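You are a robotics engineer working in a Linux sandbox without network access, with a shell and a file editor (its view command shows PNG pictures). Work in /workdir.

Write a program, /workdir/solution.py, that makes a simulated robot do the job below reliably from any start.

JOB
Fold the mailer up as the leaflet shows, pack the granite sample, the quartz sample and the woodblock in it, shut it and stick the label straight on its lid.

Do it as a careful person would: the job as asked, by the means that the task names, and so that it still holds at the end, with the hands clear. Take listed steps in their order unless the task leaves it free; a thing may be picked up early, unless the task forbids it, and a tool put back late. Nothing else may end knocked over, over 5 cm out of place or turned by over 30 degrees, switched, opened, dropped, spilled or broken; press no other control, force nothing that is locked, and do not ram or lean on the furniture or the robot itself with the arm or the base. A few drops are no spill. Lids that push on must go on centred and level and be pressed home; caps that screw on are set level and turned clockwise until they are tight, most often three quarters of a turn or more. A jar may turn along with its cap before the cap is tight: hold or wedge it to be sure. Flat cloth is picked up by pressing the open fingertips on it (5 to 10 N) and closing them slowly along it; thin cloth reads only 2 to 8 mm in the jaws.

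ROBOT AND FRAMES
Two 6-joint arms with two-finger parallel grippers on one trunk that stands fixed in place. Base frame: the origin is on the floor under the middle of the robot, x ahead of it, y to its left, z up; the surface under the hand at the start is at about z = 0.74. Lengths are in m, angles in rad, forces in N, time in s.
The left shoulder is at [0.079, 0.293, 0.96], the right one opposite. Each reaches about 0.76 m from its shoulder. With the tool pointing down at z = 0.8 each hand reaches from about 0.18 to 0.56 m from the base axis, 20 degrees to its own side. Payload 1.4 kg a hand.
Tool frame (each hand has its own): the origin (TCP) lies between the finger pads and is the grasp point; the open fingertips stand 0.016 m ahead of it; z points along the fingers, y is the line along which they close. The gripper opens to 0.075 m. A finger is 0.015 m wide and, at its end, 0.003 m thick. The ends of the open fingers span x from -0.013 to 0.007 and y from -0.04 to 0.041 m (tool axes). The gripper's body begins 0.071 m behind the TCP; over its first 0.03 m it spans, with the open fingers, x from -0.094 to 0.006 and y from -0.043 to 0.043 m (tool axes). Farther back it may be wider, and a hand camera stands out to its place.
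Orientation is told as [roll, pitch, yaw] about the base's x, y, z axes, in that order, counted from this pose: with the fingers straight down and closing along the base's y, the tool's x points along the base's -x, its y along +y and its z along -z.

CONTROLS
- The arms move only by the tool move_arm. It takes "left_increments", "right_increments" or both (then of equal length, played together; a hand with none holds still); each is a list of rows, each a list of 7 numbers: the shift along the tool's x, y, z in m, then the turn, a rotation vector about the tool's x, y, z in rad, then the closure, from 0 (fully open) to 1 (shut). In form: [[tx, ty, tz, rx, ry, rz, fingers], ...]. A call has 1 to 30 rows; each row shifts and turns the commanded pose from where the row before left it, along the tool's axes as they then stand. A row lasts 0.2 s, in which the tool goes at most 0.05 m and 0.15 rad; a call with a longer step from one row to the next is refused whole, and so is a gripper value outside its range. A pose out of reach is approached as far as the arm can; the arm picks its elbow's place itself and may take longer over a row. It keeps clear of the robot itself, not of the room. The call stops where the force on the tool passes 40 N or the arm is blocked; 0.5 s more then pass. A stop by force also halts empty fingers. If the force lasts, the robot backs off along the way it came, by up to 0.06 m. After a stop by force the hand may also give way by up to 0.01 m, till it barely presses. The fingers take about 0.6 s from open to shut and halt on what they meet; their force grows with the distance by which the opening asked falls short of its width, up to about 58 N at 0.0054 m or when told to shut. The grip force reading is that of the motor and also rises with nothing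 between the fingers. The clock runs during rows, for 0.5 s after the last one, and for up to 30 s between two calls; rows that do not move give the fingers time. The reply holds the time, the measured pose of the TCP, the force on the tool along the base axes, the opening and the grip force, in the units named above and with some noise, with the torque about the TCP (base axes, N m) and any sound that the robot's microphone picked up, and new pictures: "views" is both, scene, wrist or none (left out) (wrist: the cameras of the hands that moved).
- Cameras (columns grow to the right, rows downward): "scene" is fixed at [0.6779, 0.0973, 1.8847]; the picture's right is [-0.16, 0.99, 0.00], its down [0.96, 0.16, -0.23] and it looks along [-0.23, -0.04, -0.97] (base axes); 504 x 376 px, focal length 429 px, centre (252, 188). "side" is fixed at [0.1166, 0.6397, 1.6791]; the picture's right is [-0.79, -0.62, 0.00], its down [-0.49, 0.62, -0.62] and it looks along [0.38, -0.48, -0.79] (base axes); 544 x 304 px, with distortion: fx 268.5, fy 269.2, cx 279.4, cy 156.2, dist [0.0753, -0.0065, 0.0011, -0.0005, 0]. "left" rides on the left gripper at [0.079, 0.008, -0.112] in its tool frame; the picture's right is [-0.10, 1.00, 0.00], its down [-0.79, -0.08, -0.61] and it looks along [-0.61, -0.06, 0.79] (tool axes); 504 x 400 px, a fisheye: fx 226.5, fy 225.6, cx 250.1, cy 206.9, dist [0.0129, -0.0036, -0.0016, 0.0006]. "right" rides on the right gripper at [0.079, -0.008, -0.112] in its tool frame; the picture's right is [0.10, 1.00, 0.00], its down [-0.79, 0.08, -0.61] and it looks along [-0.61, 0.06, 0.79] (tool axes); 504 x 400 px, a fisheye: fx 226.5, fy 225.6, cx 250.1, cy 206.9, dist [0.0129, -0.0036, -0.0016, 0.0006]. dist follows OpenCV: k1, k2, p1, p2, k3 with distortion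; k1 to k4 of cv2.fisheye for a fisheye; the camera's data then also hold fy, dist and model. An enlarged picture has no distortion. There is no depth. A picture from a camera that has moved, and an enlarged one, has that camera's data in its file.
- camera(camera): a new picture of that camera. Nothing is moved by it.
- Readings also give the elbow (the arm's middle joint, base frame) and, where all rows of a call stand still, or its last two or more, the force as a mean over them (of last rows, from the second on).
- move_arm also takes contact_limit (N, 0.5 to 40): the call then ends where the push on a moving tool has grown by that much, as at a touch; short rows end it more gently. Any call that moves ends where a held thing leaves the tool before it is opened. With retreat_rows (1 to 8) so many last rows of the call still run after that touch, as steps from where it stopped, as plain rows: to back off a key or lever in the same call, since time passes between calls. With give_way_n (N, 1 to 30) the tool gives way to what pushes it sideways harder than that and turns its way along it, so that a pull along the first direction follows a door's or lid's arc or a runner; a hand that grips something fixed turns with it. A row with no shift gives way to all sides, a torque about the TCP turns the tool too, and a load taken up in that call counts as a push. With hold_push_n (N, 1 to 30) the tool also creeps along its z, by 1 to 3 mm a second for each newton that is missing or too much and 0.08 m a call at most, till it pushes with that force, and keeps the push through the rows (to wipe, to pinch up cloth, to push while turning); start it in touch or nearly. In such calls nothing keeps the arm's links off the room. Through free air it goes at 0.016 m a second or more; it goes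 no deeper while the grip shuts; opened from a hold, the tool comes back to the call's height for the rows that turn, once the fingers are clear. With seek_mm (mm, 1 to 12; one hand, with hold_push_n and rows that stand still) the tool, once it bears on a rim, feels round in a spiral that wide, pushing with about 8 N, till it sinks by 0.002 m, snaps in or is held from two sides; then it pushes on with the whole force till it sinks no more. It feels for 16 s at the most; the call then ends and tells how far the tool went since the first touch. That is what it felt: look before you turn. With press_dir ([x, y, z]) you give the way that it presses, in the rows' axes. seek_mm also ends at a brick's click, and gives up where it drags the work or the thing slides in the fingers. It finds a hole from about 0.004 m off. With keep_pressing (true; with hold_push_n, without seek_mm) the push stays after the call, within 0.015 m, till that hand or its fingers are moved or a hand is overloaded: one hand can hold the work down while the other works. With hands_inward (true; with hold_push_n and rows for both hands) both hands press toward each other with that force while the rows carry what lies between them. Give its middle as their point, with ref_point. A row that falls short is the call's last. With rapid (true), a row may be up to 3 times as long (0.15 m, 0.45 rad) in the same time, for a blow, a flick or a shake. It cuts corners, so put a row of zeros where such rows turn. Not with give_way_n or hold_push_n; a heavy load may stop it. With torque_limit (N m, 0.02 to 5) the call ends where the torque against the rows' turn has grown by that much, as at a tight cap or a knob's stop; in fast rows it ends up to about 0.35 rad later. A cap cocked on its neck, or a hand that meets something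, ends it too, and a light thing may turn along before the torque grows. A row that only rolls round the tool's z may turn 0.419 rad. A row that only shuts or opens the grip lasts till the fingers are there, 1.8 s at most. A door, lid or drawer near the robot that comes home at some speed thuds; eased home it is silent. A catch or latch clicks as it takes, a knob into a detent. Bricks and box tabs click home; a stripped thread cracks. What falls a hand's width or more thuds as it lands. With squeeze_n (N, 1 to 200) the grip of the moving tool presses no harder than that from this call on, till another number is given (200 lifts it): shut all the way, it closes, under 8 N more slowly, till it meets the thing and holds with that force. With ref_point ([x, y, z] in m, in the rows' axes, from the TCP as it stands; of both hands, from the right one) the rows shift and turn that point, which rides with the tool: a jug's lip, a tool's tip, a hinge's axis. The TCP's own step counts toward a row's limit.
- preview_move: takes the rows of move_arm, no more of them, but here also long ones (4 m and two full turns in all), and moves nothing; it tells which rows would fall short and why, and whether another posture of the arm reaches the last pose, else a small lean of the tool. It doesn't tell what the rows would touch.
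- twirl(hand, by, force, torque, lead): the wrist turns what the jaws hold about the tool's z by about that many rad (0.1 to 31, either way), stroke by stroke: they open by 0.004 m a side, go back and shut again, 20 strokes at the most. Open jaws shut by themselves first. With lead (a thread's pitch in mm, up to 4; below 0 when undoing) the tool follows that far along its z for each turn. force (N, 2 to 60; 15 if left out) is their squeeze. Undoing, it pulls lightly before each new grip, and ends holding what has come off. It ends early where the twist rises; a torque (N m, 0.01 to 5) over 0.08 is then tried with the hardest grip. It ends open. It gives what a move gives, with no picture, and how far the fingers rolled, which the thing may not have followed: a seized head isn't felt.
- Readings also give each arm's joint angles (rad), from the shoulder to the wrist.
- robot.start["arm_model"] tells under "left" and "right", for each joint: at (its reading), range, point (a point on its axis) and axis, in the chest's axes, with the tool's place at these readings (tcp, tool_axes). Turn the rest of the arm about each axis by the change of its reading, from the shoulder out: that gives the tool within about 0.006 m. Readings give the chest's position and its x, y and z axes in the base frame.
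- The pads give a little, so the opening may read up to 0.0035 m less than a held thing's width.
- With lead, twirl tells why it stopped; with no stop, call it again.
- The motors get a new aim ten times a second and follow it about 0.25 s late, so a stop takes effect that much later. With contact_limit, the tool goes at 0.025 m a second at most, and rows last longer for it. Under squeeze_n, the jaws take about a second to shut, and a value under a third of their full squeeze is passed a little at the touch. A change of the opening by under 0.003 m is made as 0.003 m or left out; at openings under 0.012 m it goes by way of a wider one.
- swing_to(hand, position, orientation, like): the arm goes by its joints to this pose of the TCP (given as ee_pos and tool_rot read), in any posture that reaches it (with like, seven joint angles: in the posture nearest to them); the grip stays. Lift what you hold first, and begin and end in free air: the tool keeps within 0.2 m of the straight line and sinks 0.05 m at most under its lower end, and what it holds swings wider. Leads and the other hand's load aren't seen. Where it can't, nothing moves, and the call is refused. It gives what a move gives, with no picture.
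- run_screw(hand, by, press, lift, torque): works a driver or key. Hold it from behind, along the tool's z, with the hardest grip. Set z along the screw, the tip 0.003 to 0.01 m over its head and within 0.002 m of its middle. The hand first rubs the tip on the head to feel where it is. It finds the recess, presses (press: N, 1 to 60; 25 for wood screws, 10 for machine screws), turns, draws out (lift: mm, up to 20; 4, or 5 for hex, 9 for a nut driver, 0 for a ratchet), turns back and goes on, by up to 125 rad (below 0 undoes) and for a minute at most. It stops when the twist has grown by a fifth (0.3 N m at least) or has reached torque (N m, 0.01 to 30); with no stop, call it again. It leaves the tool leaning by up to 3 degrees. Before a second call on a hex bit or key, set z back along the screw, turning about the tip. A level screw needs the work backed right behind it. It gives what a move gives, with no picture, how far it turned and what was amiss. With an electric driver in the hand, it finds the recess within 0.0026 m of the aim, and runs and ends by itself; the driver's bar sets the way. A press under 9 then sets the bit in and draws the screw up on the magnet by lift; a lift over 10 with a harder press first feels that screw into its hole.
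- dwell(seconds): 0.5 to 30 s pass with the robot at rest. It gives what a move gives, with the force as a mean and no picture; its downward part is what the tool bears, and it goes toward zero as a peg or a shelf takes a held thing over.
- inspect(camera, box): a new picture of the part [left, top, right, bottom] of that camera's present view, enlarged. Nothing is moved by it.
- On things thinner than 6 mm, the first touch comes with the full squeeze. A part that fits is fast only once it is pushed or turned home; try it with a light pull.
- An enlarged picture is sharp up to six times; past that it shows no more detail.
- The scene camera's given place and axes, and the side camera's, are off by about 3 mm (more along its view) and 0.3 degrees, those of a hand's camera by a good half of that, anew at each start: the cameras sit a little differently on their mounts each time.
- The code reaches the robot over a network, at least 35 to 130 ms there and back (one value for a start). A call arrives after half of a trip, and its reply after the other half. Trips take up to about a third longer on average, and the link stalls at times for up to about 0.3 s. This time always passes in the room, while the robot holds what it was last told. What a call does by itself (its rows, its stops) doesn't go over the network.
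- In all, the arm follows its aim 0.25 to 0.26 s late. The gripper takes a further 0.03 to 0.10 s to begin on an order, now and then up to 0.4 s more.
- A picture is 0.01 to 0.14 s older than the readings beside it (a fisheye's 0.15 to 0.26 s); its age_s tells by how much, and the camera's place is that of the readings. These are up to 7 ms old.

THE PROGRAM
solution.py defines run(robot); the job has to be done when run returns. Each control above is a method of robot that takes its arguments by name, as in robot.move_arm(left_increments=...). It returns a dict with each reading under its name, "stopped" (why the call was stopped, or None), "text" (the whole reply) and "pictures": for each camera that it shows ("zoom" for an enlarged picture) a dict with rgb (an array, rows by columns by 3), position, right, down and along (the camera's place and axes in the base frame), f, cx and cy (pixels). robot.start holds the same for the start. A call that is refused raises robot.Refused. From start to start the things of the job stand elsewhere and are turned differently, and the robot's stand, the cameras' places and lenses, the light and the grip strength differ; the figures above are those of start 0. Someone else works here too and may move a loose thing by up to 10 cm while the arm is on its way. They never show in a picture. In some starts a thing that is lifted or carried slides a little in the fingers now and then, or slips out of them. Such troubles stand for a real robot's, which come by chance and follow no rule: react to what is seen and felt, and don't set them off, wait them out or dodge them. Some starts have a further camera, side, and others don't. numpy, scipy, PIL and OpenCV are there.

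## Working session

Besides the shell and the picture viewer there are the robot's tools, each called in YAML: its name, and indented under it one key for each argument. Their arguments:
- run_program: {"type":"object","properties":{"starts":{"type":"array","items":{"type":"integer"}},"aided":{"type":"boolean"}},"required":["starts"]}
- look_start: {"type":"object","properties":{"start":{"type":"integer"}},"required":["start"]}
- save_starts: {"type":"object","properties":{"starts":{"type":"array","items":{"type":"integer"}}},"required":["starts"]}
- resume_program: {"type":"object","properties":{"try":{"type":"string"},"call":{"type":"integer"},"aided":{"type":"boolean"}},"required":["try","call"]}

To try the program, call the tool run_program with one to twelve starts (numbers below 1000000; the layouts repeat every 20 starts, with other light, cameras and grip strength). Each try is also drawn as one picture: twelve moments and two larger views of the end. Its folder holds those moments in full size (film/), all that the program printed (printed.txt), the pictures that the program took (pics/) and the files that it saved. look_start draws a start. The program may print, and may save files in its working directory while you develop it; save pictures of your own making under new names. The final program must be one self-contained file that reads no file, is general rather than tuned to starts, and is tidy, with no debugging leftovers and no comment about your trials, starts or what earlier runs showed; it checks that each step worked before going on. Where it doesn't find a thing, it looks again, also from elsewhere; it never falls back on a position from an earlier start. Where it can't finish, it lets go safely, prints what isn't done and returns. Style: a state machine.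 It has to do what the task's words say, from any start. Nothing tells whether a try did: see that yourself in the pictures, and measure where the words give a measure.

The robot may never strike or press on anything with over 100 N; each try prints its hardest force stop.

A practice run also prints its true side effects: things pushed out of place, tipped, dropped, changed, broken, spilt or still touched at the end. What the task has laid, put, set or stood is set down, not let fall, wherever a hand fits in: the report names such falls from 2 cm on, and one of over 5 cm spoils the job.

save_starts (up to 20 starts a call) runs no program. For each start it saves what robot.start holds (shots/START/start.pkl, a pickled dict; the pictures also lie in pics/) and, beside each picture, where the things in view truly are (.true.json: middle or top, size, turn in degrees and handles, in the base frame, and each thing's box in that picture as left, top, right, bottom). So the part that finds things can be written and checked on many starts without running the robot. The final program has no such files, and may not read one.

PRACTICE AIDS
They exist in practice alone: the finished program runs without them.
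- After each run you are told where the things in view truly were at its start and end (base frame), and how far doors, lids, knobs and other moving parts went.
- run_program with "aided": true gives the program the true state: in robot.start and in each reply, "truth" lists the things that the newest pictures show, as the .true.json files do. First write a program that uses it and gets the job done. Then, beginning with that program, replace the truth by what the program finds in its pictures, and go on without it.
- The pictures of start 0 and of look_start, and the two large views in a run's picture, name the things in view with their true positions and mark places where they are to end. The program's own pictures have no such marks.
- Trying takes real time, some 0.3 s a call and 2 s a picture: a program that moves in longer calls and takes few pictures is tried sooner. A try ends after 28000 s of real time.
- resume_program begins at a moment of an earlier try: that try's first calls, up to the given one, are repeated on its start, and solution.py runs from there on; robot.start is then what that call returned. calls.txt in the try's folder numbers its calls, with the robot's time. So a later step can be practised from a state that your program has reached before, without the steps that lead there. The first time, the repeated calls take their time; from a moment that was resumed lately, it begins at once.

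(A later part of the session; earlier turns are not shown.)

```bash
cd /workdir; cat src/g_work.py; cat src/l_run.py
```

```text
BERTHS = (-52, 0, 52)
LIKELY = {**dict.fromkeys(NAMES, (0, 20, 50, 88)), "lid": (0, 11, 35, 66, 91)}
OTHER = {"left": "right", "right": "left"}
SHOULDER = {hand: np.array([0.06, 0.3 * s, 0.96]) for hand, s in SIDE.items()}


def misplacement(mailer, goal):
    """How far the mailer is from a pose, in units of 8 mm and 3 degrees."""
    return max(abs(wrap(goal.yaw - mailer.yaw)) / 0.05, np.linalg.norm((goal.p - mailer.p)[:2]) / 0.008)


class Flap:
    """A panel that turns about its crease, from `out` toward `up`; all in the mailer's frame (mm, degrees, N)."""

    def __init__(self, crease, out, length, up=(0, 0, 1)):
        self.crease, self.out, self.up = np.array(crease, float), np.array(out, float), np.array(up, float)
        self.length = length

    def along(self, angle):
        c, s = cos_sin(angle)
        return self.out * c + self.up * s

    def at(self, angle, radius, behind=0.0):
        return self.crease + self.along(angle) * radius - self.along(angle + 90) * behind

    def push(self, angle, inward, onward):
        return self.along(angle + 90) * onward - self.along(angle) * inward


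def hand_up(pose):
    """The way from the fingertips to the wrist in the mailer's frame."""
    return -(rot(EZ, math.pi / 2) @ tool(*pose))[:, 2]


def blend(x, marks, values):
    return np.array([np.interp(x, marks, column) for column in zip(*values)])


def sweep(first, last, step):
    return np.linspace(first, last, math.ceil(abs(last - first) / step) + 1)


def land(u, v, z=CARD, push=4.0, over=110.0, **aim):
    """The way down onto a level surface, ending with a push on it."""
    return [dict(at=(u, v, over), push=(0, 0, 0), **aim), dict(at=(u, v, z + 14)), dict(at=(u, v, z - 1), pace=4),
            dict(push=(0, 0, -push))]


class Bench:
    """Moves and looks in the mailer's own frame.

    Ways are written for the right hand as the one that acts and the left as its helper, in mm, degrees and N,
    with the tool as (heading, tilt, lean) and a heading of 0 toward the lid. For the left hand they are mirrored."""

    def __init__(self, robot):
        self.rig = Rig(robot)
        self.arms = self.rig.arms
        self.mailer = self.station = None
        self.hand = "right"
        self.in_work, self.doubtful = (), ()
        self.blocks, self.berths = [], list(BERTHS)
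        self.clicks_before = {}

    def to_base(self, point):
        flip, out = np.array([-SIDE[self.hand], 1, 1]), dict(point)
        if "at" in point:
            out["at"] = self.mailer.at(*flip * point["at"])
        if "push" in point:
            out["push"] = self.mailer.R @ (flip * point["push"])
        if "tool" in point:
            R = point["tool"] if np.ndim(point["tool"]) == 2 else tool(*point["tool"])
            mirror = np.diag([1, flip[0], 1])
            out["tool"] = self.mailer.R @ rot(EZ, math.pi / 2) @ mirror @ R @ mirror
        for key, factor in (("pad", int(flip[0])), ("gap", MM), ("pace", MM)):
            if key in point:
                out[key] = point[key] * factor
        return out

    def ways(self, act, helper):
        return {hand: [self.to_base(p) for p in way]
                for hand, way in ((self.hand, act), (OTHER[self.hand], helper)) if way}

    def work(self, act=(), helper=(), rest=0, **options):
        self.rig.go(self.ways(act, helper), rest, **options)

    def place_of(self, hand):
        """Where a hand's fingertips are, as the ways name places."""
        return (self.arms[hand].tip - self.mailer.p) @ self.mailer.R / MM * (-SIDE[self.hand], 1, 1)

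    def aim_of(self, hand):
        return (self.arms[hand].aim["at"] - self.mailer.p) @ self.mailer.R / MM * (-SIDE[self.hand], 1, 1)

    def lift_off(self, hand, height=110.0, gap=8.0):
        """The way straight up from wherever the hand is. The jaws part first, as card can wedge between shut ones."""
        u, v, z = self.aim_of(hand)
        return [dict(push=(0, 0, 0)), dict(gap=max(gap, self.arms[hand].aim["gap"] / MM), rows=2), dict(at=(u, v, max(z, height)))]

    def pressing(self, hand):
        return np.any(self.arms[hand].aim["push"])

    def require_grip(self, hand, what):
        if self.arms[hand].width < 0.0008:
            raise Trouble(f"{what} is not in the jaws")

    def press_on(self, hand, spot, push, pose):
        """Sets a hand's shut fingertips down on a narrow spot; what it misses from just above is made up for."""
        role, spot = "act" if hand == self.hand else "helper", np.array(spot, float)
        over = dict(at=(*spot[:2], max(self.aim_of(hand)[2], spot[2] + 15)), tool=pose, gap=0, pad=0, push=(0, 0, 0))
        self.work(**{role: [over, dict(at=spot + (0, 0, 10), pace=15)]}, rest=2)
        spot -= (self.place_of(hand) - self.aim_of(hand)) * (1, 1, 0)
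        self.work(**{role: [dict(at=spot - (0, 0, 1), pace=4), dict(push=(0, 0, -push), rows=3)]}, rest=2)

    def park(self, *hands):
        """Takes hands up and back to their own sides, out of the scene camera's way."""
        ways = {}
        for hand in hands:
            at = self.arms[hand].aim["at"]
            ways[hand] = [dict(push=NO_PUSH), dict(at=np.r_[at[:2], max(at[2], 0.88)], pace=0.04),
                          dict(at=np.array([0.21, 0.46 * SIDE[hand], 0.93]), tool=tool(40 * SIDE[hand]), pad=0, pace=0.04)]
        self.rig.go(ways)

    def match(self, view, expect):
        """The mailer as it best fits a view, with these guesses for its panels' angles, and how well it does."""
        doubt = np.diag([0.008, 0.008, 0.001, 0.003, 0.003, 0.04]) ** 2

        def fit(guess, handicap):
            seen, _, agreeing = fit_mailer(view, guess, doubt, dict.fromkeys(expect, 8.0))
            return agreeing - gainsaying(view, seen) - handicap, seen, guess

        guesses = itertools.product(*map(np.atleast_1d, expect.values()))
        fits = [fit(self.mailer.folded(dict(zip(expect, angles))), 10 * (k > 0)) for k, angles in enumerate(guesses)]
        likeliest = sorted(fits, key=merit_of)[-6:]
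        if likeliest[-1][0] < 150:
            fits += [fit(search_near(view, guess), 25) for _, _, guess in likeliest]
        return max(fits, key=merit_of)[:2]

    def observe(self, hand=None, expect=None):
        """Finds the mailer anew, and the angles of the panels that `expect` has guesses for, the likeliest first.

        Where the hand's camera does not make it out, the other hand's and the scene camera are asked."""
        doubts = {name: self.mailer.angles[name] for name in self.doubtful}
        expect = {**{name: (now, *(a for a in LIKELY[name] if abs(a - now) > 9)) for name, now in doubts.items()}, **(expect or {})}
        for camera in (hand, OTHER[hand], None) if hand else (None,):
            view = self.rig.look(camera) if camera else self.rig.overview(self.mailer.at(0, 47, 0))
            agreeing, seen = self.match(view, expect)
            if agreeing >= 40:
                self.mailer = Mailer(seen.p, rot(EZ, seen.yaw), seen.angles)
                return agreeing
        raise Trouble("the mailer is not to be made out")

    def glance(self, expect):
        """The angles of some panels as the acting hand sees them from close by; the mailer's place is left as it is."""
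        return self.match(self.rig.look(self.hand), expect)[1].angles

    def angle(self, part):
        """How far a panel is folded; of a pair, the one on the acting hand's side."""
        return self.mailer.angles[part if part in PANELS else f"{self.hand} {part}"]

    def require(self, name, least):
        if self.mailer.angles[name] < least:
            raise Trouble(f"the {name} panel is folded by {self.mailer.angles[name]:.0f} degrees only")


ATTEMPTS = 4
FALL_BACK = {"calibrate": "survey", "clear": "plan", "to_middle": "plan", "raise_front": "start_front",
             "front_wall": "start_front", "first_side": "back_wall", "lay_label": "take_label"}


class Job(Labelling):
    """The state machine. Each state is a method that returns the next one's name, or raises Trouble."""

    def run(self, state="survey"):
        failures = Counter()
        while state:
            try:
                state = self.step(state)
            except Trouble as trouble:
                failures[state] += 1
                print(f"{state}: {trouble}")
                self.recover()
                if failures[state] == ATTEMPTS:
                    print(f"Not done: the job stops at the step {state}.")
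                    return
                state = FALL_BACK.get(state, state)

    def step(self, state):
        following = getattr(self, state)()
        self.in_work = self.doubtful = ()
        return following

    def recover(self):
        """Lets go, takes the hands away and looks at what has become of the mailer."""
        for _ in range(ATTEMPTS):
            try:
                self.rig.move({hand: [dict(push=NO_PUSH, rows=3), dict(gap=min(arm.width + 0.012, OPEN), rows=2),
                                      dict(gap=OPEN if arm.width > 0.0008 else 0.012, rows=4)]
                               for hand, arm in self.arms.items()}, squeeze_n=200)
                self.rig.move({hand: [dict(at=np.r_[arm.tip[:2], max(arm.tip[2], TABLE + 0.14)], pace=0.012)]
                               for hand, arm in self.arms.items()})
                self.park(*SIDE)
                self.heed_clicks()
                self.doubtful = self.in_work
                if self.mailer:
                    self.observe()
                if self.station and self.angle("back") < 10 and misplacement(self.mailer, self.station) > 2:
                    self.place(self.station)
                return
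            except Trouble as trouble:
                print(f"letting go: {trouble}")


def run(robot):
    Job(robot).run()
```

```bash
cd /workdir; cat src/j_lid.py; cat src/k_label.py; cat src/i_pack.py
```

```text
COVER = Flap((0, 59, 64.5), (0, 0, 1), 114.4, (0, -1, 0))


class Closing(Packing):
    """The states that bend the lid's flaps and shut it."""

    def twist_wing(self):
        """Pushed from behind, a wing takes the lid along; so it is gripped from above and twisted forward first."""
        flap = Flap(COVER.at(self.angle("lid"), 70) + (92, 0, 0), (1, 0, 0), 54.5, (0, -1, 0))

        def grip(angle, out=0.0):
            pose = 90 - angle, 40, 0
            return dict(at=flap.at(angle, 31) + out * hand_up(pose), tool=pose)

        start = self.angle("wing")
        self.work([dict(at=(200, 0, 180), tool=(60, 35, 0), gap=50, pad=0), grip(start, 55), dict(grip(start), pace=15),
                   dict(gap=0, rows=4)], rest=2, squeeze_n=200)
        self.note("gripped")
        self.require_grip(self.hand, "the wing")
        self.work([grip(a) for a in sweep(start, 105, 6)], rest=2)
        self.note("twisted", (self.hand, "side"))
        self.work([grip(a) for a in sweep(105, 57, 7)] + [dict(gap=30, rows=3), grip(57, 55)], rest=1)
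        self.note("wing let go")
        self.mailer = self.mailer.folded({self.hand + " wing": 53})

    def push_wing(self):
        """The shut fingertips come from the side and swing the wing on until it nearly meets the lid."""
        flap = Flap(COVER.at(self.angle("lid"), 55) + (92, 0, 0), (1, 0, 0), 54.5, (0, -1, 0))

        def finger(a, force=1.7):
            at = flap.at(a, 42, np.interp(a, (0, 70), (8, 3))) - (0, 4 * cos_sin(a)[0] * bool(force), 0)
            return dict(at=at, push=flap.push(a, 0, force),
                        tool=blend(a, (0, 60, 110, 165), [(0, 4, 60), (0, 12, 58), (0, 40, 45), (0, 58, 20)]))

        start = self.angle("wing") - 30
        first = finger(start, 0)
        self.work([dict(first, at=first["at"] + (60, -20, 25), gap=0, pad=0), dict(at=first["at"] + (40, 0, 0)), first])
        self.work([finger(a) for a in sweep(start + 20, 162, 9)], rest=2)
        self.note("wing")
        if np.linalg.norm(self.place_of(self.hand) - self.aim_of(self.hand)) > 14:
            raise Trouble(f"the {self.hand} wing does not bend over")
        self.rig.wait(8)
        self.work([finger(a, 0) for a in sweep(162, 75, 22)] + [dict(at=(150, -10, 135))], rest=2)
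        self.note("wing bent", (self.hand, "side"))
        self.mailer = self.mailer.folded({self.hand + " wing": 95})

    def wings(self):
        """Bends one wing."""
        self.hand = "left" if self.mailer.angles["left wing"] < 80 else "right"
        self.in_work = "lid", self.hand + " wing"
        self.steady()
        if self.angle("wing") < 38:
            self.twist_wing()
        self.push_wing()
        if self.hand == "right":
            return "tuck"
        self.work(helper=self.let_go_of_front())
        return "wings"

    @staticmethod
    def tuck_flap(lid, u=0.0):
        """The tuck flap for a lid shut by so many degrees; its angle counts from upright."""
        return Flap(COVER.at(lid, COVER.length) + (u, 0, 0), (0, 0, 1), 57.6, (0, -1, 0))

    def tuck(self):
        """The tuck flap is taken by its corner and cranked over."""
        self.hand, self.in_work = "right", ("lid", "tuck")
        if self.angle("tuck") > 35:
            return "shut"
        self.steady()
        leaning, start = self.angle("lid"), max(self.angle("tuck"), 0)

        def grip(angle, out=0.0, force=0.0):
            lid = np.interp(angle, (start, 40, 105), (leaning, 0, -27))
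            pose = rot(EY, -math.radians(lid + angle)) @ tool(90, 48)
            at = self.tuck_flap(lid, 46).at(lid + angle, 32) - out * rot(EZ, math.pi / 2) @ pose[:, 2]
            return dict(at=at, tool=pose, push=(0, force * (1.2 - lid / 20), 0))

        self.work([dict(at=(170, 20, 200), tool=(60, 45, 0)), dict(grip(start, 60), gap=70, pad=0), dict(grip(start), pace=15),
                   dict(gap=0, rows=4)], rest=2, squeeze_n=200)
        self.note("gripped", (self.hand, "side"))
        self.require_grip(self.hand, "the tuck flap")
        self.work([grip(a, force=1) for a in sweep(start, 105, 6)], rest=1)
        self.note("cranked", (self.hand, "side"))
        if np.linalg.norm(self.place_of(self.hand) - self.aim_of(self.hand)) > 28:
            raise Trouble("the tuck flap does not bend over")
        self.rig.wait(10)
        self.work([grip(a) for a in sweep(105, 60, 8)] + [dict(gap=30, rows=3), grip(60, 60)], rest=1)
        self.note("tuck bent", (self.hand, "side"))
        self.mailer = self.mailer.folded({"lid": -5, "tuck": 59})
        return "shut"

    def astride(self, lid, tuck, gap=46, bending=2.6, closing=0.0, further=0.0):
        """The waypoint with one fingertip on the tuck flap and the other finger behind the lid."""
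        flap, swing = self.tuck_flap(lid, 40), np.interp(lid, (5, 60), (-4, 28))
        radius = np.interp(lid, (10, 50, 70), (45, 43, 34)) + further
        return dict(at=flap.at(lid + tuck, radius, 1.5) + (0, 0, 3), tool=rot(EY, -math.radians(swing)) @ tool(90, 42), gap=gap, pad=1,
                    push=flap.push(lid + tuck, 0, bending) + COVER.push(lid, 0, closing), rows=3)

    def give_up_lid(self, why):
        """Lets the lid come back and takes the hand out of its way."""
        self.work([dict(push=(0, 0, 0), gap=72, rows=3), dict(at=(40, min(self.aim_of(self.hand)[1] + 20, 10), 240), pace=15)])
        raise Trouble(why)

    def bend_tuck_in(self, lid, tuck):
        """The fingertip lands on the tuck flap and pushes it down; the lid gives way a little meanwhile."""
        first = self.astride(lid, tuck, 68, 0, further=3)
        self.work([dict(first, at=first["at"] + (0, 0, 22))], rest=2)
        miss = (self.place_of(self.hand) - self.aim_of(self.hand)) * (0, 1, 0)
        self.note("over", (self.hand, "side"))
        way = [first, self.astride(lid + 6, tuck + 13, 68, 2.2, further=3), self.astride(lid + 5, max(90, tuck + 25), 66, further=2),
               self.astride(lid + 4, 102, 64, further=1), self.astride(lid + 3, 114, 62)]
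        self.work([dict(point, at=point["at"] - miss) for point in way], rest=2)
        bent = self.glance({"lid": (lid + 4, lid + 19), "tuck": (114, 85, 55)})["tuck"]
        self.note("pushed %.0f" % bent, (self.hand, "side"))
        if bent < 78 and self.place_of(self.hand)[2] > self.aim_of(self.hand)[2] + 8:
            self.give_up_lid("the fingertip has slid off the tuck flap")

    def draw_lid_down(self, start):
        """The jaws draw the lid down until the tuck flap is inside, pulling the harder the more they trail."""
        extra = 0.0
        for lid in (start + 8, *(a for a in (17, 26, 35, 44, 52, 59, 65, 70) if a > start + 12)):
            closing = np.interp(lid - max(start, 0), (10, 20, 35, 45), (1.6, 2.4, 3.0, 3.6)) + extra
            self.work([self.astride(lid, np.interp(lid, (35, 52, 62, 72), (109, 113, 113, 108)), closing=closing)], rest=1)
            self.note("pushed %d %.1f" % (lid, closing), (self.hand, "side") if lid in (35, 59, 70) else None)
            lag = self.aim_of(self.hand) - self.place_of(self.hand)
            extra = np.clip(extra + 0.09 * lag @ COVER.along(lid + 70), -1, 2.5)
        if lag[2] < -11:
            self.give_up_lid("the tuck flap has come down on the front wall")

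    def shut(self):
        """One fingertip keeps the tuck flap bent in while the other draws the lid down, and then presses it home."""
        self.hand, self.in_work = "right", ("lid", "tuck")
        cover = Flap(COVER.crease + (40, 0, 0), COVER.out, COVER.length, COVER.up)
        self.work([dict(at=(130, -10, 235), tool=(70, 45, 0))], self.let_go_of_front() if self.pressing("left") else (), rest=2)
        self.observe(self.hand, {"lid": (self.angle("lid"), 15, 30, 55), "tuck": 60})
        if self.angle("lid") > 45:
            raise Trouble("the lid hangs too low for its flap to be tucked in")
        self.bend_tuck_in(self.angle("lid"), self.angle("tuck"))
        self.draw_lid_down(self.angle("lid"))
        self.work([dict(at=cover.at(75, 88, 4.5), tool=rot(EY, -0.2) @ tool(90, 40), pad=-1, push=(0, -1, -3), rows=3),
                   dict(at=cover.at(81, 93, 4.5), tool=(90, 36, 0), gap=50, rows=3)], rest=1)
        self.note("opened", (self.hand, "side"))
        self.work([dict(at=cover.at(90, 95, 3), pace=5, push=(0, 0, -4)), dict(push=(0, 0, -8), rows=2)], rest=2)
        self.note("pressed", (self.hand, "side"))
        self.work(self.lift_off("right", 130) + [dict(at=(130, -50, 130), tool=(60, 25, 0))], rest=2)
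        self.mailer = self.mailer.folded({"tuck": 88})
        self.observe(self.hand, {"lid": (91, 65)})
        self.note("shut", ("side", "scene"))
        self.require("lid", 84)
        return "take_label"


LABEL_BERTH = 22
PINCHED = 14


def pincers(heading, pitch, spin):
    """The tool pointing so many degrees below level, jaws one above the other, and turned by `spin` in their plane."""
    return tool(heading, 90 - pitch) @ rot(EZ, -math.pi / 2) @ rot(EY, math.radians(spin))


class Labelling(Closing):
    """The states that take the label and stick it on."""

    def label_grip(self, label):
        """The pitch at the feeder, the spin and the pitch over the lid that leave the arm most room."""
        arm, ahead = self.arms["right"], ahead_of(label)
        edge = np.r_[label[:2], LABEL_LEVEL] - 0.04 * ahead
        boxes = [Box((0.6, 0, 0), (1, 2, 0.2), TABLE - 0.2), feeder_boxes(label + 0.012 * ahead)[0]]

        def room(places, heading, spin):
            return max((min(0.02, *(arm.leeway(dict(at=at, tool=pincers(heading, pitch, spin), pad=1, gap=0.02), boxes)
                                    for at in places)) - 2e-4 * pitch, pitch) for pitch in range(25, 61, 5))

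        options = []
        for spin in range(-30, 31, 10):
            taking = room([edge + 0.014 * (ahead - EZ), edge - 0.012 * (ahead + EZ), edge + 0.05 * EZ], math.degrees(label[2]), spin)
            laying = room([self.mailer.at(LABEL_BERTH, v, z) for v, z in ((-10, 115), (-25, 68), (-55, 72))],
                          math.degrees(self.mailer.yaw) + 90, spin)
            options.append((min(taking[0], laying[0]) + 0.3 * (taking[0] + laying[0]) - 1e-4 * abs(spin), taking[1], spin, laying[1]))
        return max(options)[1:]

    def take_label(self):
        self.hand = "right"
        self.take_stock()
        arm, label = self.arms["right"], fit_label(self.look_over(np.r_[self.label[:2], LABEL_LEVEL], 0.11)[1], self.label)[0]
        pitch, self.spin, self.pitch = self.label_grip(label)
        ahead = ahead_of(label)
        edge = np.r_[label[:2], LABEL_LEVEL] - 0.04 * ahead
        below = PINCHED * math.tan(math.radians(pitch)) + 2
        pose = pincers(math.degrees(label[2]), pitch, self.spin)

        def place(depth, height):
            return edge + (depth * ahead + height * EZ) * MM

        gap = min((below + 12) / cos_sin(pitch)[0], 70)
        self.rig.go({"right": [dict(at=place(-30, 50), tool=pose, gap=gap * MM, pad=1)]}, rest=2)
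        seen, clearness = fit_label(self.rig.look("right"), label)
        self.note("label seen %s %.2f" % ((seen - label) * (1000, 1000, 57.3), clearness), ("label",))
        if clearness < 0.3 or np.linalg.norm(seen[:2] - label[:2]) > 0.015:
            raise Trouble("the label is no longer where it was")
        self.rig.go({"right": [dict(at=place(-12, 30)), dict(at=place(-12, -below), pace=0.012)]}, rest=2)
        self.note("before %s %s %s" % (pitch, self.spin, self.pitch), ("right", "label"))
        edge -= arm.tip - arm.aim["at"]
        self.rig.go({"right": [dict(at=place(PINCHED, -below), pace=0.005)]}, rest=2)
        self.note("under", ("right", "label"))
        self.rig.go({"right": [dict(at=place(PINCHED - 1, 0), gap=0.0, rows=8)]}, rest=3, squeeze_n=200)
        self.note("pinched", ("right", "label"))
        self.rig.go({"right": [dict(at=place(PINCHED + 2, 20), pace=0.005)]}, rest=1)
        self.note("peeling", ("right", "label"))
        self.rig.go({"right": [dict(at=place(PINCHED + 14, 50), pace=0.006), dict(at=place(PINCHED + 14, 85), pace=0.01)]}, rest=2)
        self.note("peeled %.2f" % (arm.width * 1000), ("right", "label"))
        self.label = label
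        return "lay_label"

    def sight_label(self, v, z):
        """The label as the scene camera finds it on or over the lid: u, v and turn in the mailer's frame, and how clearly."""
        expected = self.mailer.at(LABEL_BERTH, v, z)
        heading = self.mailer.yaw + math.pi / 2
        seen, clearness = fit_label(self.rig.overview(expected, 0.13), np.r_[expected[:2], heading], expected[2])
        place = *((seen - self.mailer.p)[:2] @ self.mailer.R[:2, :2] / MM), math.degrees(seen[2] - heading)
        self.note("label sighted %s %.2f" % (np.array(place), clearness), ("scene",))
        return (*place, clearness)

    def label_left_behind(self):
        """How clearly a label shows on the feeder."""
        return fit_label(self.rig.overview(np.r_[self.label[:2], LABEL_LEVEL], 0.11), self.label)[1]

    def lay_label(self):
        self.hand = "right"
        free, pose = 80 - PINCHED, pincers(0, self.pitch, self.spin)

        def tips(angle, above=0.0):
            c, s = cos_sin(angle)
            return np.array([LABEL_BERTH, 42 - free * c, 66 + free * s + above])

        self.work([dict(at=tips(self.pitch, 50), tool=pose, pace=15), dict(at=tips(self.pitch, 15), pace=10)], rest=2)
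        self.observe("right")
        carried, behind = self.sight_label(*(tips(self.pitch, 15)[1:] + (42, 81)) / 2)[3], self.label_left_behind()
        self.note("left behind %.2f" % behind)
        if carried < 0.3 and behind > 0.65:
            raise Trouble("the label has stayed on the feeder")
        miss = self.place_of("right") - self.aim_of("right")
        self.work([dict(at=tips(self.pitch, 0) - miss, pace=4), dict(at=tips(self.pitch - 12) - miss, pace=4)], rest=2)
        self.note("touched", ("right", "side"))
        self.work([dict(at=tips(a) - miss) for a in sweep(self.pitch - 12, 5, 3)], rest=2)
        self.note("laid", ("right", "side", "scene"))
        self.work(helper=[dict(at=(-40, 25, 130), tool=(-78, 31, -18), gap=0, pad=0)])
        self.press_on("left", (LABEL_BERTH, 24, 68), 6, (-78, 31, -18))
        self.note("held", ("right", "left", "side"))
        self.work([dict(gap=8, rows=3)], rest=1)
        self.note("opened", ("right", "side"))
        self.work([dict(at=tips(5) - miss + (0, -30, 0), pace=4)], rest=1)
        self.note("withdrawn", ("right", "side"))
        self.work([dict(at=(90, -60, 130))], self.lift_off("left", 100), rest=1)
        return "rub"

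    def rub(self):
        """The label is rubbed down in three strokes, from the end that already sticks."""
        self.hand, pose = "right", (20, 38, 0)
        self.work([dict(at=(70, -10, 120), tool=pose, gap=0, pad=0)], [dict(at=(-72, 0, 100), tool=(-30, 30, -25))])
        self.press_on("left", (-72, 0, 67), 16, (-30, 30, -25))
        for u in LABEL_BERTH + np.array([0, 19, -17]):
            self.press_on("right", (u, 42, 69), 3, pose)
            u, v, z = self.aim_of("right")
            self.work([dict(push=(0, -1.5, -3)), dict(at=(u, v - 97, z - 1), pace=7)], [dict(push=(0, 2.5, -16))], rest=1)
            self.note("rubbed")
            self.work(self.lift_off("right", 88), [dict(push=(0, 0, -16))])
        self.park(*SIDE)
        return "check"

    def check(self):
        self.observe(expect={"lid": (91, 65)})
        self.require("lid", 80)
        u, v, turn, clearness = self.sight_label(0, 66)
        self.note("end", ("side", "scene"))
        if clearness < 0.5 or abs(turn) > 8 or math.hypot(u - LABEL_BERTH, v) > 18:
            raise Trouble("the label does not sit straight in its place")


class Packing(Folding):
    """The states that put the samples into the tray."""

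    def pick(self, hand, block):
        """Takes a block up from the table. Returns the hand's tilt and how high above the table its tips were."""
        arm, boxes = self.arms[hand], self.in_the_way(block, self.mailer)
        self.hover(hand, block, 0.045, tool(*self.grasp_for(block, boxes)[1:]), OPEN)
        block = self.sight_block(hand, block)
        _, heading, tilt = self.grasp_for(block, boxes)
        miss = arm.tip - arm.aim["at"]
        self.rig.go({hand: [dict(at=np.r_[block[:2], TABLE + 0.04] - miss, tool=tool(heading, tilt)),
                            dict(at=np.r_[block[:2], TABLE + 0.008] - miss, pace=0.008), dict(rows=1),
                            dict(gap=0.03, rows=4)]}, rest=2, squeeze_n=200)
        self.note("gripped")
        if not 0.035 < arm.width < 0.044:
            raise Trouble("the sample is not in the jaws")
        return tilt, (arm.tip[2] - TABLE) / MM

    def stow(self, berth, tilt, height):
        """Sets the held block down on the tray's floor."""
        arm, lean = self.arms[self.hand], -7 * np.sign(berth)
        weight = (0, 0, 1.0)
        self.rig.go({self.hand: [dict(at=np.r_[arm.tip[:2], TABLE + 0.1], pace=0.02, push=EZ)]}, carrying=True)
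        self.work([dict(at=(215, -20, 100), tool=(0, tilt, 0), push=weight, pace=22),
                   dict(at=(berth, -8, 100), tool=(0, tilt, lean), pace=22)], rest=2, carrying=True)
        self.observe(self.hand)
        self.work([dict(at=(berth, 2, 45), pace=15)], rest=2, carrying=True)
        spot = np.array([berth, 2, CARD + height]) - (self.place_of(self.hand) - self.aim_of(self.hand)) * (1, 1, 0)
        self.work([dict(at=spot, pace=6), dict(push=(0, 0, -2), rows=2)], rest=1, carrying=True)
        self.note("set down")
        if arm.width < 0.012:
            raise Trouble("the sample has slipped out of the jaws")
        self.work([dict(gap=47, push=(0, 0, 0), rows=2), dict(rows=2), dict(at=(*spot[:2], 30), pace=10), dict(at=(berth, -10, 110)), dict(at=(190, -40, 130))])
        self.note("stowed")

    def put_back(self, source):
        """Sets a block that is still in the jaws down where it was taken."""
        arm = self.arms[self.hand]
        if arm.width > 0.012 and arm.aim["gap"] < arm.width - 0.003:
            self.rig.move({self.hand: [dict(at=np.r_[arm.tip[:2], TABLE + 0.11], pace=0.015, push=EZ),
                                       dict(at=np.r_[source["at"][:2], TABLE + 0.11], tool=source["tool"], pace=0.02),
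                                       dict(at=source["at"] + 0.02 * EZ), dict(source, pace=0.004)]}, rest=2, carrying=True)

    def look_in_tray(self):
        """Counts the samples in the tray, and keeps the berths that are most free for those that are still outside."""
        self.hand = "right"
        self.work([dict(at=(150, -50, 130), tool=(85, 12, 0), gap=0, pad=0), dict(at=(-35, -15, 115))], rest=2)
        view, (u, v) = self.rig.look(self.hand), np.meshgrid(np.arange(-92, 93), np.arange(-52, 53))
        self.work([dict(at=(150, -50, 130))])
        tops = self.mailer.p + np.stack([u * MM, v * MM, np.full(u.shape, CARD * MM + BLOCK[2])], -1) @ self.mailer.R.T
        covered = view.read(view.tone, view.project(tops)) < 0.96
        self.note("covered %.2f" % (covered.sum() / 2880))
        if covered.sum() * MM ** 2 < (len(BERTHS) - len(self.blocks) - 0.65) * BLOCK[0] * BLOCK[1]:
            raise Trouble("a sample is neither on the table nor in the tray")
        self.berths = sorted(sorted(BERTHS, key=lambda berth: covered[np.abs(u - berth) < 26].sum())[:len(self.blocks)])

    def pack(self):
        """Packs one sample, the one that is easiest to take."""
        if self.berths:
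            self.take_stock()
        if len(self.blocks) < len(self.berths) or not self.blocks:
            self.look_in_tray()
        if not self.blocks:
            return "wings"
        merits = [self.grasp_for(block, self.in_the_way(block, self.mailer))[0] for block in self.blocks]
        block = self.blocks[np.argmax(merits)]
        self.hand = self.hand_for(block)
        if max(merits) < 0.003:
            _, block, goal = max(map(self.better_place, self.blocks), key=merit_of)
            if goal is None:
                raise Trouble("there is no room to take a sample")
            self.drag(block, goal)
            return "pack"
        berth = self.berths[0 if self.hand == "left" else -1]
        grasp, source = self.pick(self.hand, block), self.arms[self.hand].aim
        try:
            self.stow(berth * -SIDE[self.hand], *grasp)
        except Trouble:
            self.put_back(source)
            raise
        self.berths.remove(berth)
        self.blocks = self.others(block)
        return "pack"
```

```bash
cd /workdir; cat dev.py; cat tools/sec.sh tools/tr.sh tools/build.py
```

```text
import base64, zlib, pickle, time, traceback
np.set_printoptions(precision=1, suppress=True, linewidth=200)
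LOG = open("log.txt", "w"); TRACE = open("trace.pkl", "wb")
def log(*a): print(*a, file=LOG, flush=True)
SHORT = {"front": "front wall", "back": "back wall", "lid": "lid", "tuck": "tuck flap"}
for _s in SIDE:
    SHORT.update({_s + " front ear": _s + " front ear", _s + " back ear": _s + " back ear", _s + " outer": _s + " outer wall",
                  _s + " top": _s + " wall top", _s + " inner": _s + " inner wall", _s + " wing": _s + " lid wing"})
LAYOUTS = [(0.404, 0.047), (0.349, 0.118), (0.415, 0.061), (0.454, -0.037), (0.474, -0.094), (0.36, 0.131), (0.49, -0.028), (0.469, 0.162), (0.34, 0.088), (0.451, 0.098), (0.453, 0.157), (0.448, 0.02), (0.426, 0.05), (0.451, 0.333), (0.472, 0.073), (0.497, 0.134), (0.352, 0.002), (0.449, 0.017), (0.455, 0.194), (0.417, 0.177)]
def abbr(n): return "".join(w[0] for w in n.split()) if " " in n else n[:4]


class Tap:
    """Counts calls and keeps the truth."""
    def __init__(s, robot, n=0):
        s.r, s.n, s.start, s.Refused, s.truth, s.t = robot, n, robot.start, robot.Refused, {}, robot.start.get("t", 0)
        s.keep(robot.start); s.job = None
        if "left" not in (s.start.get("pictures") or {}):
            dummy = dict(rgb=np.zeros((4, 4, 3), np.uint8), position=[0, 0, 0], right=[1, 0, 0], down=[0, 1, 0], along=[0, 0, 1], f=1, cx=1, cy=1)
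            s.start = {**s.start, "pictures": {"left": dummy, "right": dummy}}
    def keep(s, r):
        if r.get("truth"): s.truth = {e["name"]: e for e in r["truth"]}
        s.t = r.get("t", s.t)
    def __getattr__(s, name):
        def call(**k):
            s.n += 1
            r = getattr(s.r, name)(**k); s.keep(r)
            rec = {q: v for q, v in r.items() if q not in ("pictures",)}
            rec.update(n=s.n, call=name, opts={q: v for q, v in k.items() if "incr" not in q}, cams=list(r.get("pictures") or []))
            j = s.job
            if j and j.mailer: rec.update(mailer=(j.mailer.p, j.mailer.R, dict(j.mailer.angles)), hand=j.hand, scene_error=j.rig.scene_error,
                arms={h: dict(offsets=a.offsets, mount=a.mount, shift=a.shift, camera=a.camera, q=a.true_angles - a.offsets, aim=a.aim) for h, a in j.arms.items()})
            pickle.dump(rec, TRACE); TRACE.flush()
            if name not in ("camera", "inspect"):
                for l in r["text"].split("\n"):
                    if not l.startswith(("t:", "left_", "right_", "chest")) and "joints allow" not in l and "stops so far" not in l and l.strip(): log("   TEXT #%d" % s.n, l[:200])
            return r
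        return call


class Dev(Job):
    def __init__(s, robot):
        s.tap = Tap(robot); super().__init__(s.tap); s.tap.job = s
    def true_angles(s):
        return {n: s.tap.truth["mailer " + t]["now"] for n, t in SHORT.items() if "mailer " + t in s.tap.truth}
    def true_pose(s):
        m = s.tap.truth.get("mailer")
        if not m or s.mailer is None: return ""
        return "pose err %s %.1f tilt %s" % ((s.mailer.at(0, 0, 1.5) - m["centre"]) @ s.mailer.R * 1000, math.degrees(wrap(s.mailer.yaw - math.radians(m["yaw"]))), m.get("tilt"))
    def hands(s, only_helper=False):
        out = ""
        for h in (s.hand, OTHER[s.hand]):
            a = s.arms[h]
            if (h == s.hand and not only_helper) or np.any(a.aim["push"]):
                out += " %s %s d%s F%s w%.1f/%.0f" % (h[0], np.round(s.aim_of(h)).astype(int), np.round(s.place_of(h) - s.aim_of(h)).astype(int), np.round(a.push @ s.mailer.R * (-SIDE[s.hand], 1, 1)).astype(int), a.width * 1000, a.reading.get(h + '_finger_force', 0))
        return out
    def note(s, tag, cams=None):
        if "dry" in s.tap.start: return
        if tag in ("hold", "slid"): return log(tag + s.hands(True))
        angles, pose, first = {}, "", s.tap.n + 1
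        for c in cams or (s.hand,):
            if c in SIDE: s.rig.look(c)
            elif c in s.cams or c == "label":
                p, size = (s.arms["right"].tip, 0.08) if c == "label" else (s.mailer.at(0, 20, 40), 0.2) if s.mailer.angles["lid"] < 80 else (s.mailer.at(10, 0, 66), 0.09)
                if c == "label": c = "side" if "side" in s.cams else "scene"
                pic = Picture(s.cams[c]); u, v = pic.project(p); k = size * pic.f[0] / np.linalg.norm(p - pic.position); H, W = pic.rgb.shape[:2]
                s.tap.inspect(camera=c, box=[int(max(0, u - k * W / H)), int(max(0, v - k)), int(min(W, u + k * W / H)), int(min(H, v + k))])
            angles.update(s.true_angles()); pose = s.true_pose() or pose
            e = s.tap.truth.get("label")
            if e and hasattr(s, "spin"): angles = {}; pose = "label %s yaw %.1f tilt %s size %s" % ((e["centre"] - s.mailer.p) @ s.mailer.R * 1000, e["yaw"] - math.degrees(s.mailer.yaw), e["tilt"], e["size"])
        log("%s #%d t%.0f" % (tag, first, s.tap.t) + s.hands(), "|", " ".join("%s=%.0f" % (abbr(n), a) for n, a in angles.items() if abs(a) > 1 or abs(s.mailer.angles[n]) > 1), "|", pose)
    def observe(s, hand=None, expect=None):
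        if "dry" in s.tap.start:
            s.mailer = s.mailer.folded({n: float(np.ravel(a)[0]) for n, a in (expect or {}).items()}); return 200
        n = super().observe(hand, expect); t = s.true_angles()
        log("  look #%d %s n=%d" % (s.tap.n, hand, n), " ".join("%s %.0f/%s" % (abbr(m), s.mailer.angles[m], "%.0f" % t[m] if m in t else "?") for m in NAMES[1:] if m in (expect or {}) or abs(t.get(m, s.mailer.angles[m]) - s.mailer.angles[m]) > 3), s.true_pose())
        if CHEAT: s.mailer = s.mailer.folded(t)
        return n
    def true_blocks(s):
        return [np.r_[e["centre"][:2], math.radians(e["yaw"] + 90)] for n, e in s.tap.truth.items() if n.endswith("sample") or n == "woodblock"]
    def take_stock(s):
        super().take_stock(); tb = s.true_blocks(); e = s.tap.truth.get("label")
        err = lambda b, t: "%.0f,%.0f,%.0f" % (*(b[:2] - t[:2]) * 1000, (math.degrees(b[2] - t[2]) + 90) % 180 - 90)
        log("  stock #%d" % s.tap.n, [("%.3f,%.3f" % tuple(b[:2]), err(b, min(tb, key=lambda t: np.linalg.norm(t[:2] - b[:2]))) if tb else "") for b in s.blocks],
            e and err(s.label, np.r_[e["centre"][:2], math.radians(e["yaw"] + 90)]), s.true_pose())
    def drag(s, b, g):
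        log("  drag %.3f,%.3f -> %.3f,%.3f" % (*b[:2], *g[:2])); super().drag(b, g)
    def stroke(s, g, *a):
        m = s.mailer; super().stroke(g, *a)
        log("  stroke (%.3f %.3f %.0f) -> (%.3f %.3f %.0f) miss %s %.1f" % (*m.p[:2], math.degrees(m.yaw), *g.p[:2], math.degrees(g.yaw), (s.mailer.p - g.p)[:2] * 1000, math.degrees(wrap(s.mailer.yaw - g.yaw))))
    def save(s, state):
        keep = pack_up({k: v for k, v in s.__dict__.items() if k not in ("tap", "rig", "arms", "cams", "zone")})
        arms = {h: {k: v for k, v in a.__dict__.items()} for h, a in s.arms.items()}
        for a in arms.values(): a["reading"] = {k: v for k, v in a["reading"].items() if k not in ("pictures", "text", "truth")}
        cams = {c: {k: v for k, v in d.items() if k != "rgb"} | {"shape": np.shape(d["rgb"])} for c, d in s.cams.items()}
        open("state_%03d_%s.pkl" % (s.tap.n, state), "wb").write(zlib.compress(pickle.dumps(dict(state=state, n=s.tap.n, t=s.tap.t, keep=keep, arms=arms, cams=cams, scene_error=s.rig.scene_error))))
    def restore(s, d):
        s.__dict__.update(unpack(d["keep"])); s.tap.n = d["n"]; s.rig.scene_error = d["scene_error"]
        for h, a in d["arms"].items(): s.arms[h].__dict__.update(a)
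        s.cams = {c: {**v, "rgb": np.zeros(v["shape"], np.uint8) + 50} for c, v in d["cams"].items()}
        s.rig.scene = View(s.cams["scene"]); return d["state"] if d["state"] and not START else START


def pack_up(x):
    if type(x).__name__ in ("Box", "Ground", "Mailer"): return {"__class": type(x).__name__, **pack_up(x.__dict__)}
    if isinstance(x, dict): return {k: pack_up(v) for k, v in x.items()}
    if isinstance(x, list): return [pack_up(v) for v in x]
    return x.astype(np.float16) if isinstance(x, np.ndarray) and x.size > 1e4 and x.dtype == np.float32 else x
def unpack(x):
    if isinstance(x, dict) and "__class" in x:
        o = object.__new__(globals()[x["__class"]]); o.__dict__.update({k: unpack(v) for k, v in x.items() if k != "__class"}); return o
    if isinstance(x, dict): return {k: unpack(v) for k, v in x.items()}
    if isinstance(x, list): return [unpack(v) for v in x]
    return x.astype(np.float32) if isinstance(x, np.ndarray) and x.dtype == np.float16 else x


def dev_step(s, state):
    if state == STOP: return None
    s.visits = getattr(s, "visits", 0) + 1
    if s.visits > 60: return None
    log("== %s #%d t%.0f" % (state, s.tap.n, s.tap.t))
    try: state = Job.step(s, state)
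    except Trouble as e:
        log("TROUBLE %s" % e); s.note("failed", ("left", "right", "side"))
        if not RETRY: return None
        raise
    s.tap.dwell(seconds=0.5); s.save(state); return state
Dev.step = dev_step


def run(robot):
    job = Dev(robot); state = "survey"
    if "scene" in (robot.start.get("pictures") or {}) and robot.start.get("t", 0) == 0:
        m = job.tap.truth.get("mailer"); job.layout = m and int(np.argmin(np.linalg.norm(np.array(LAYOUTS) - m["centre"][:2], axis=1)))
        job.cams = {c: d for c, d in robot.start["pictures"].items() if c in ("scene", "side")}
    else:
        saved = [pickle.loads(zlib.decompress(base64.b64decode(b))) for b in SAVED]
        key = lambda r: np.r_[r["left_ee_pos"], r["right_ee_pos"]]
        state = job.restore(min(saved, key=lambda d: np.linalg.norm(key(d["arms"]["left"]["reading"]) - key(robot.start)) if "left_ee_pos" in robot.start else 0))
    try: job.run(state)
    except Exception as e:
        log(traceback.format_exc()); print("CRASH", e)
#!/bin/bash
# sec.sh RUN_startS STATE [lines]: log from the first visit of STATE on
awk "/^== $2/{p=1} p" /workdir/runs/$1/log.txt | grep -v "stops so far" | sed 's/pose err//; s/tilt 0$//; s/(the readings.*//; s/; the commanded.*//; s/ w0.0\/4[0-9]//g; s/  */ /g; s/\[ /[/g; s/rfe 0\/[0-9]* //' | cut -c1-${4:-210} | head -${3:-30}
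#!/bin/bash
# tr.sh RUN [before] [max]: lines before the first TROUBLEs
for d in /workdir/runs/$1*; do echo "-- $(basename $d)"; grep -v "^slid\|^hold" $d/log.txt | grep -m ${3:-1} -B ${2:-3} TROUBLE | sed 's/pose err//; s/tilt 0$//; s/(the readings.*//; s/; the commanded.*//; s/ l \[[^|]*w0.0[^|]*|/|/' | cut -c1-220; done
"""build.py [stop=STATE] [cheat=0] [state pkl files...] -> solution.py (dev build)"""
import sys,glob,base64,os
opt=dict(a.split('=',1) for a in sys.argv[1:] if '=' in a)
src=''.join(open(f).read() for f in sorted(glob.glob('/workdir/src/[a-y]_*.py')))
saved=[base64.b64encode(open(a,'rb').read()).decode() for a in sys.argv[1:] if '=' not in a]
src+='\n\nSTART=%r\nSTOP=%r\nCHEAT=%s\nRETRY=%s\nSAVED=%r\n'%(opt.get('start'),opt.get('stop','-'),opt.get('cheat','0'),opt.get('retry','1'),saved)+open('/workdir/dev.py').read()
if os.path.exists('/workdir/over.py'): src+='\n'+open('/workdir/over.py').read()
open('/workdir/solution.py','w').write(src)
```

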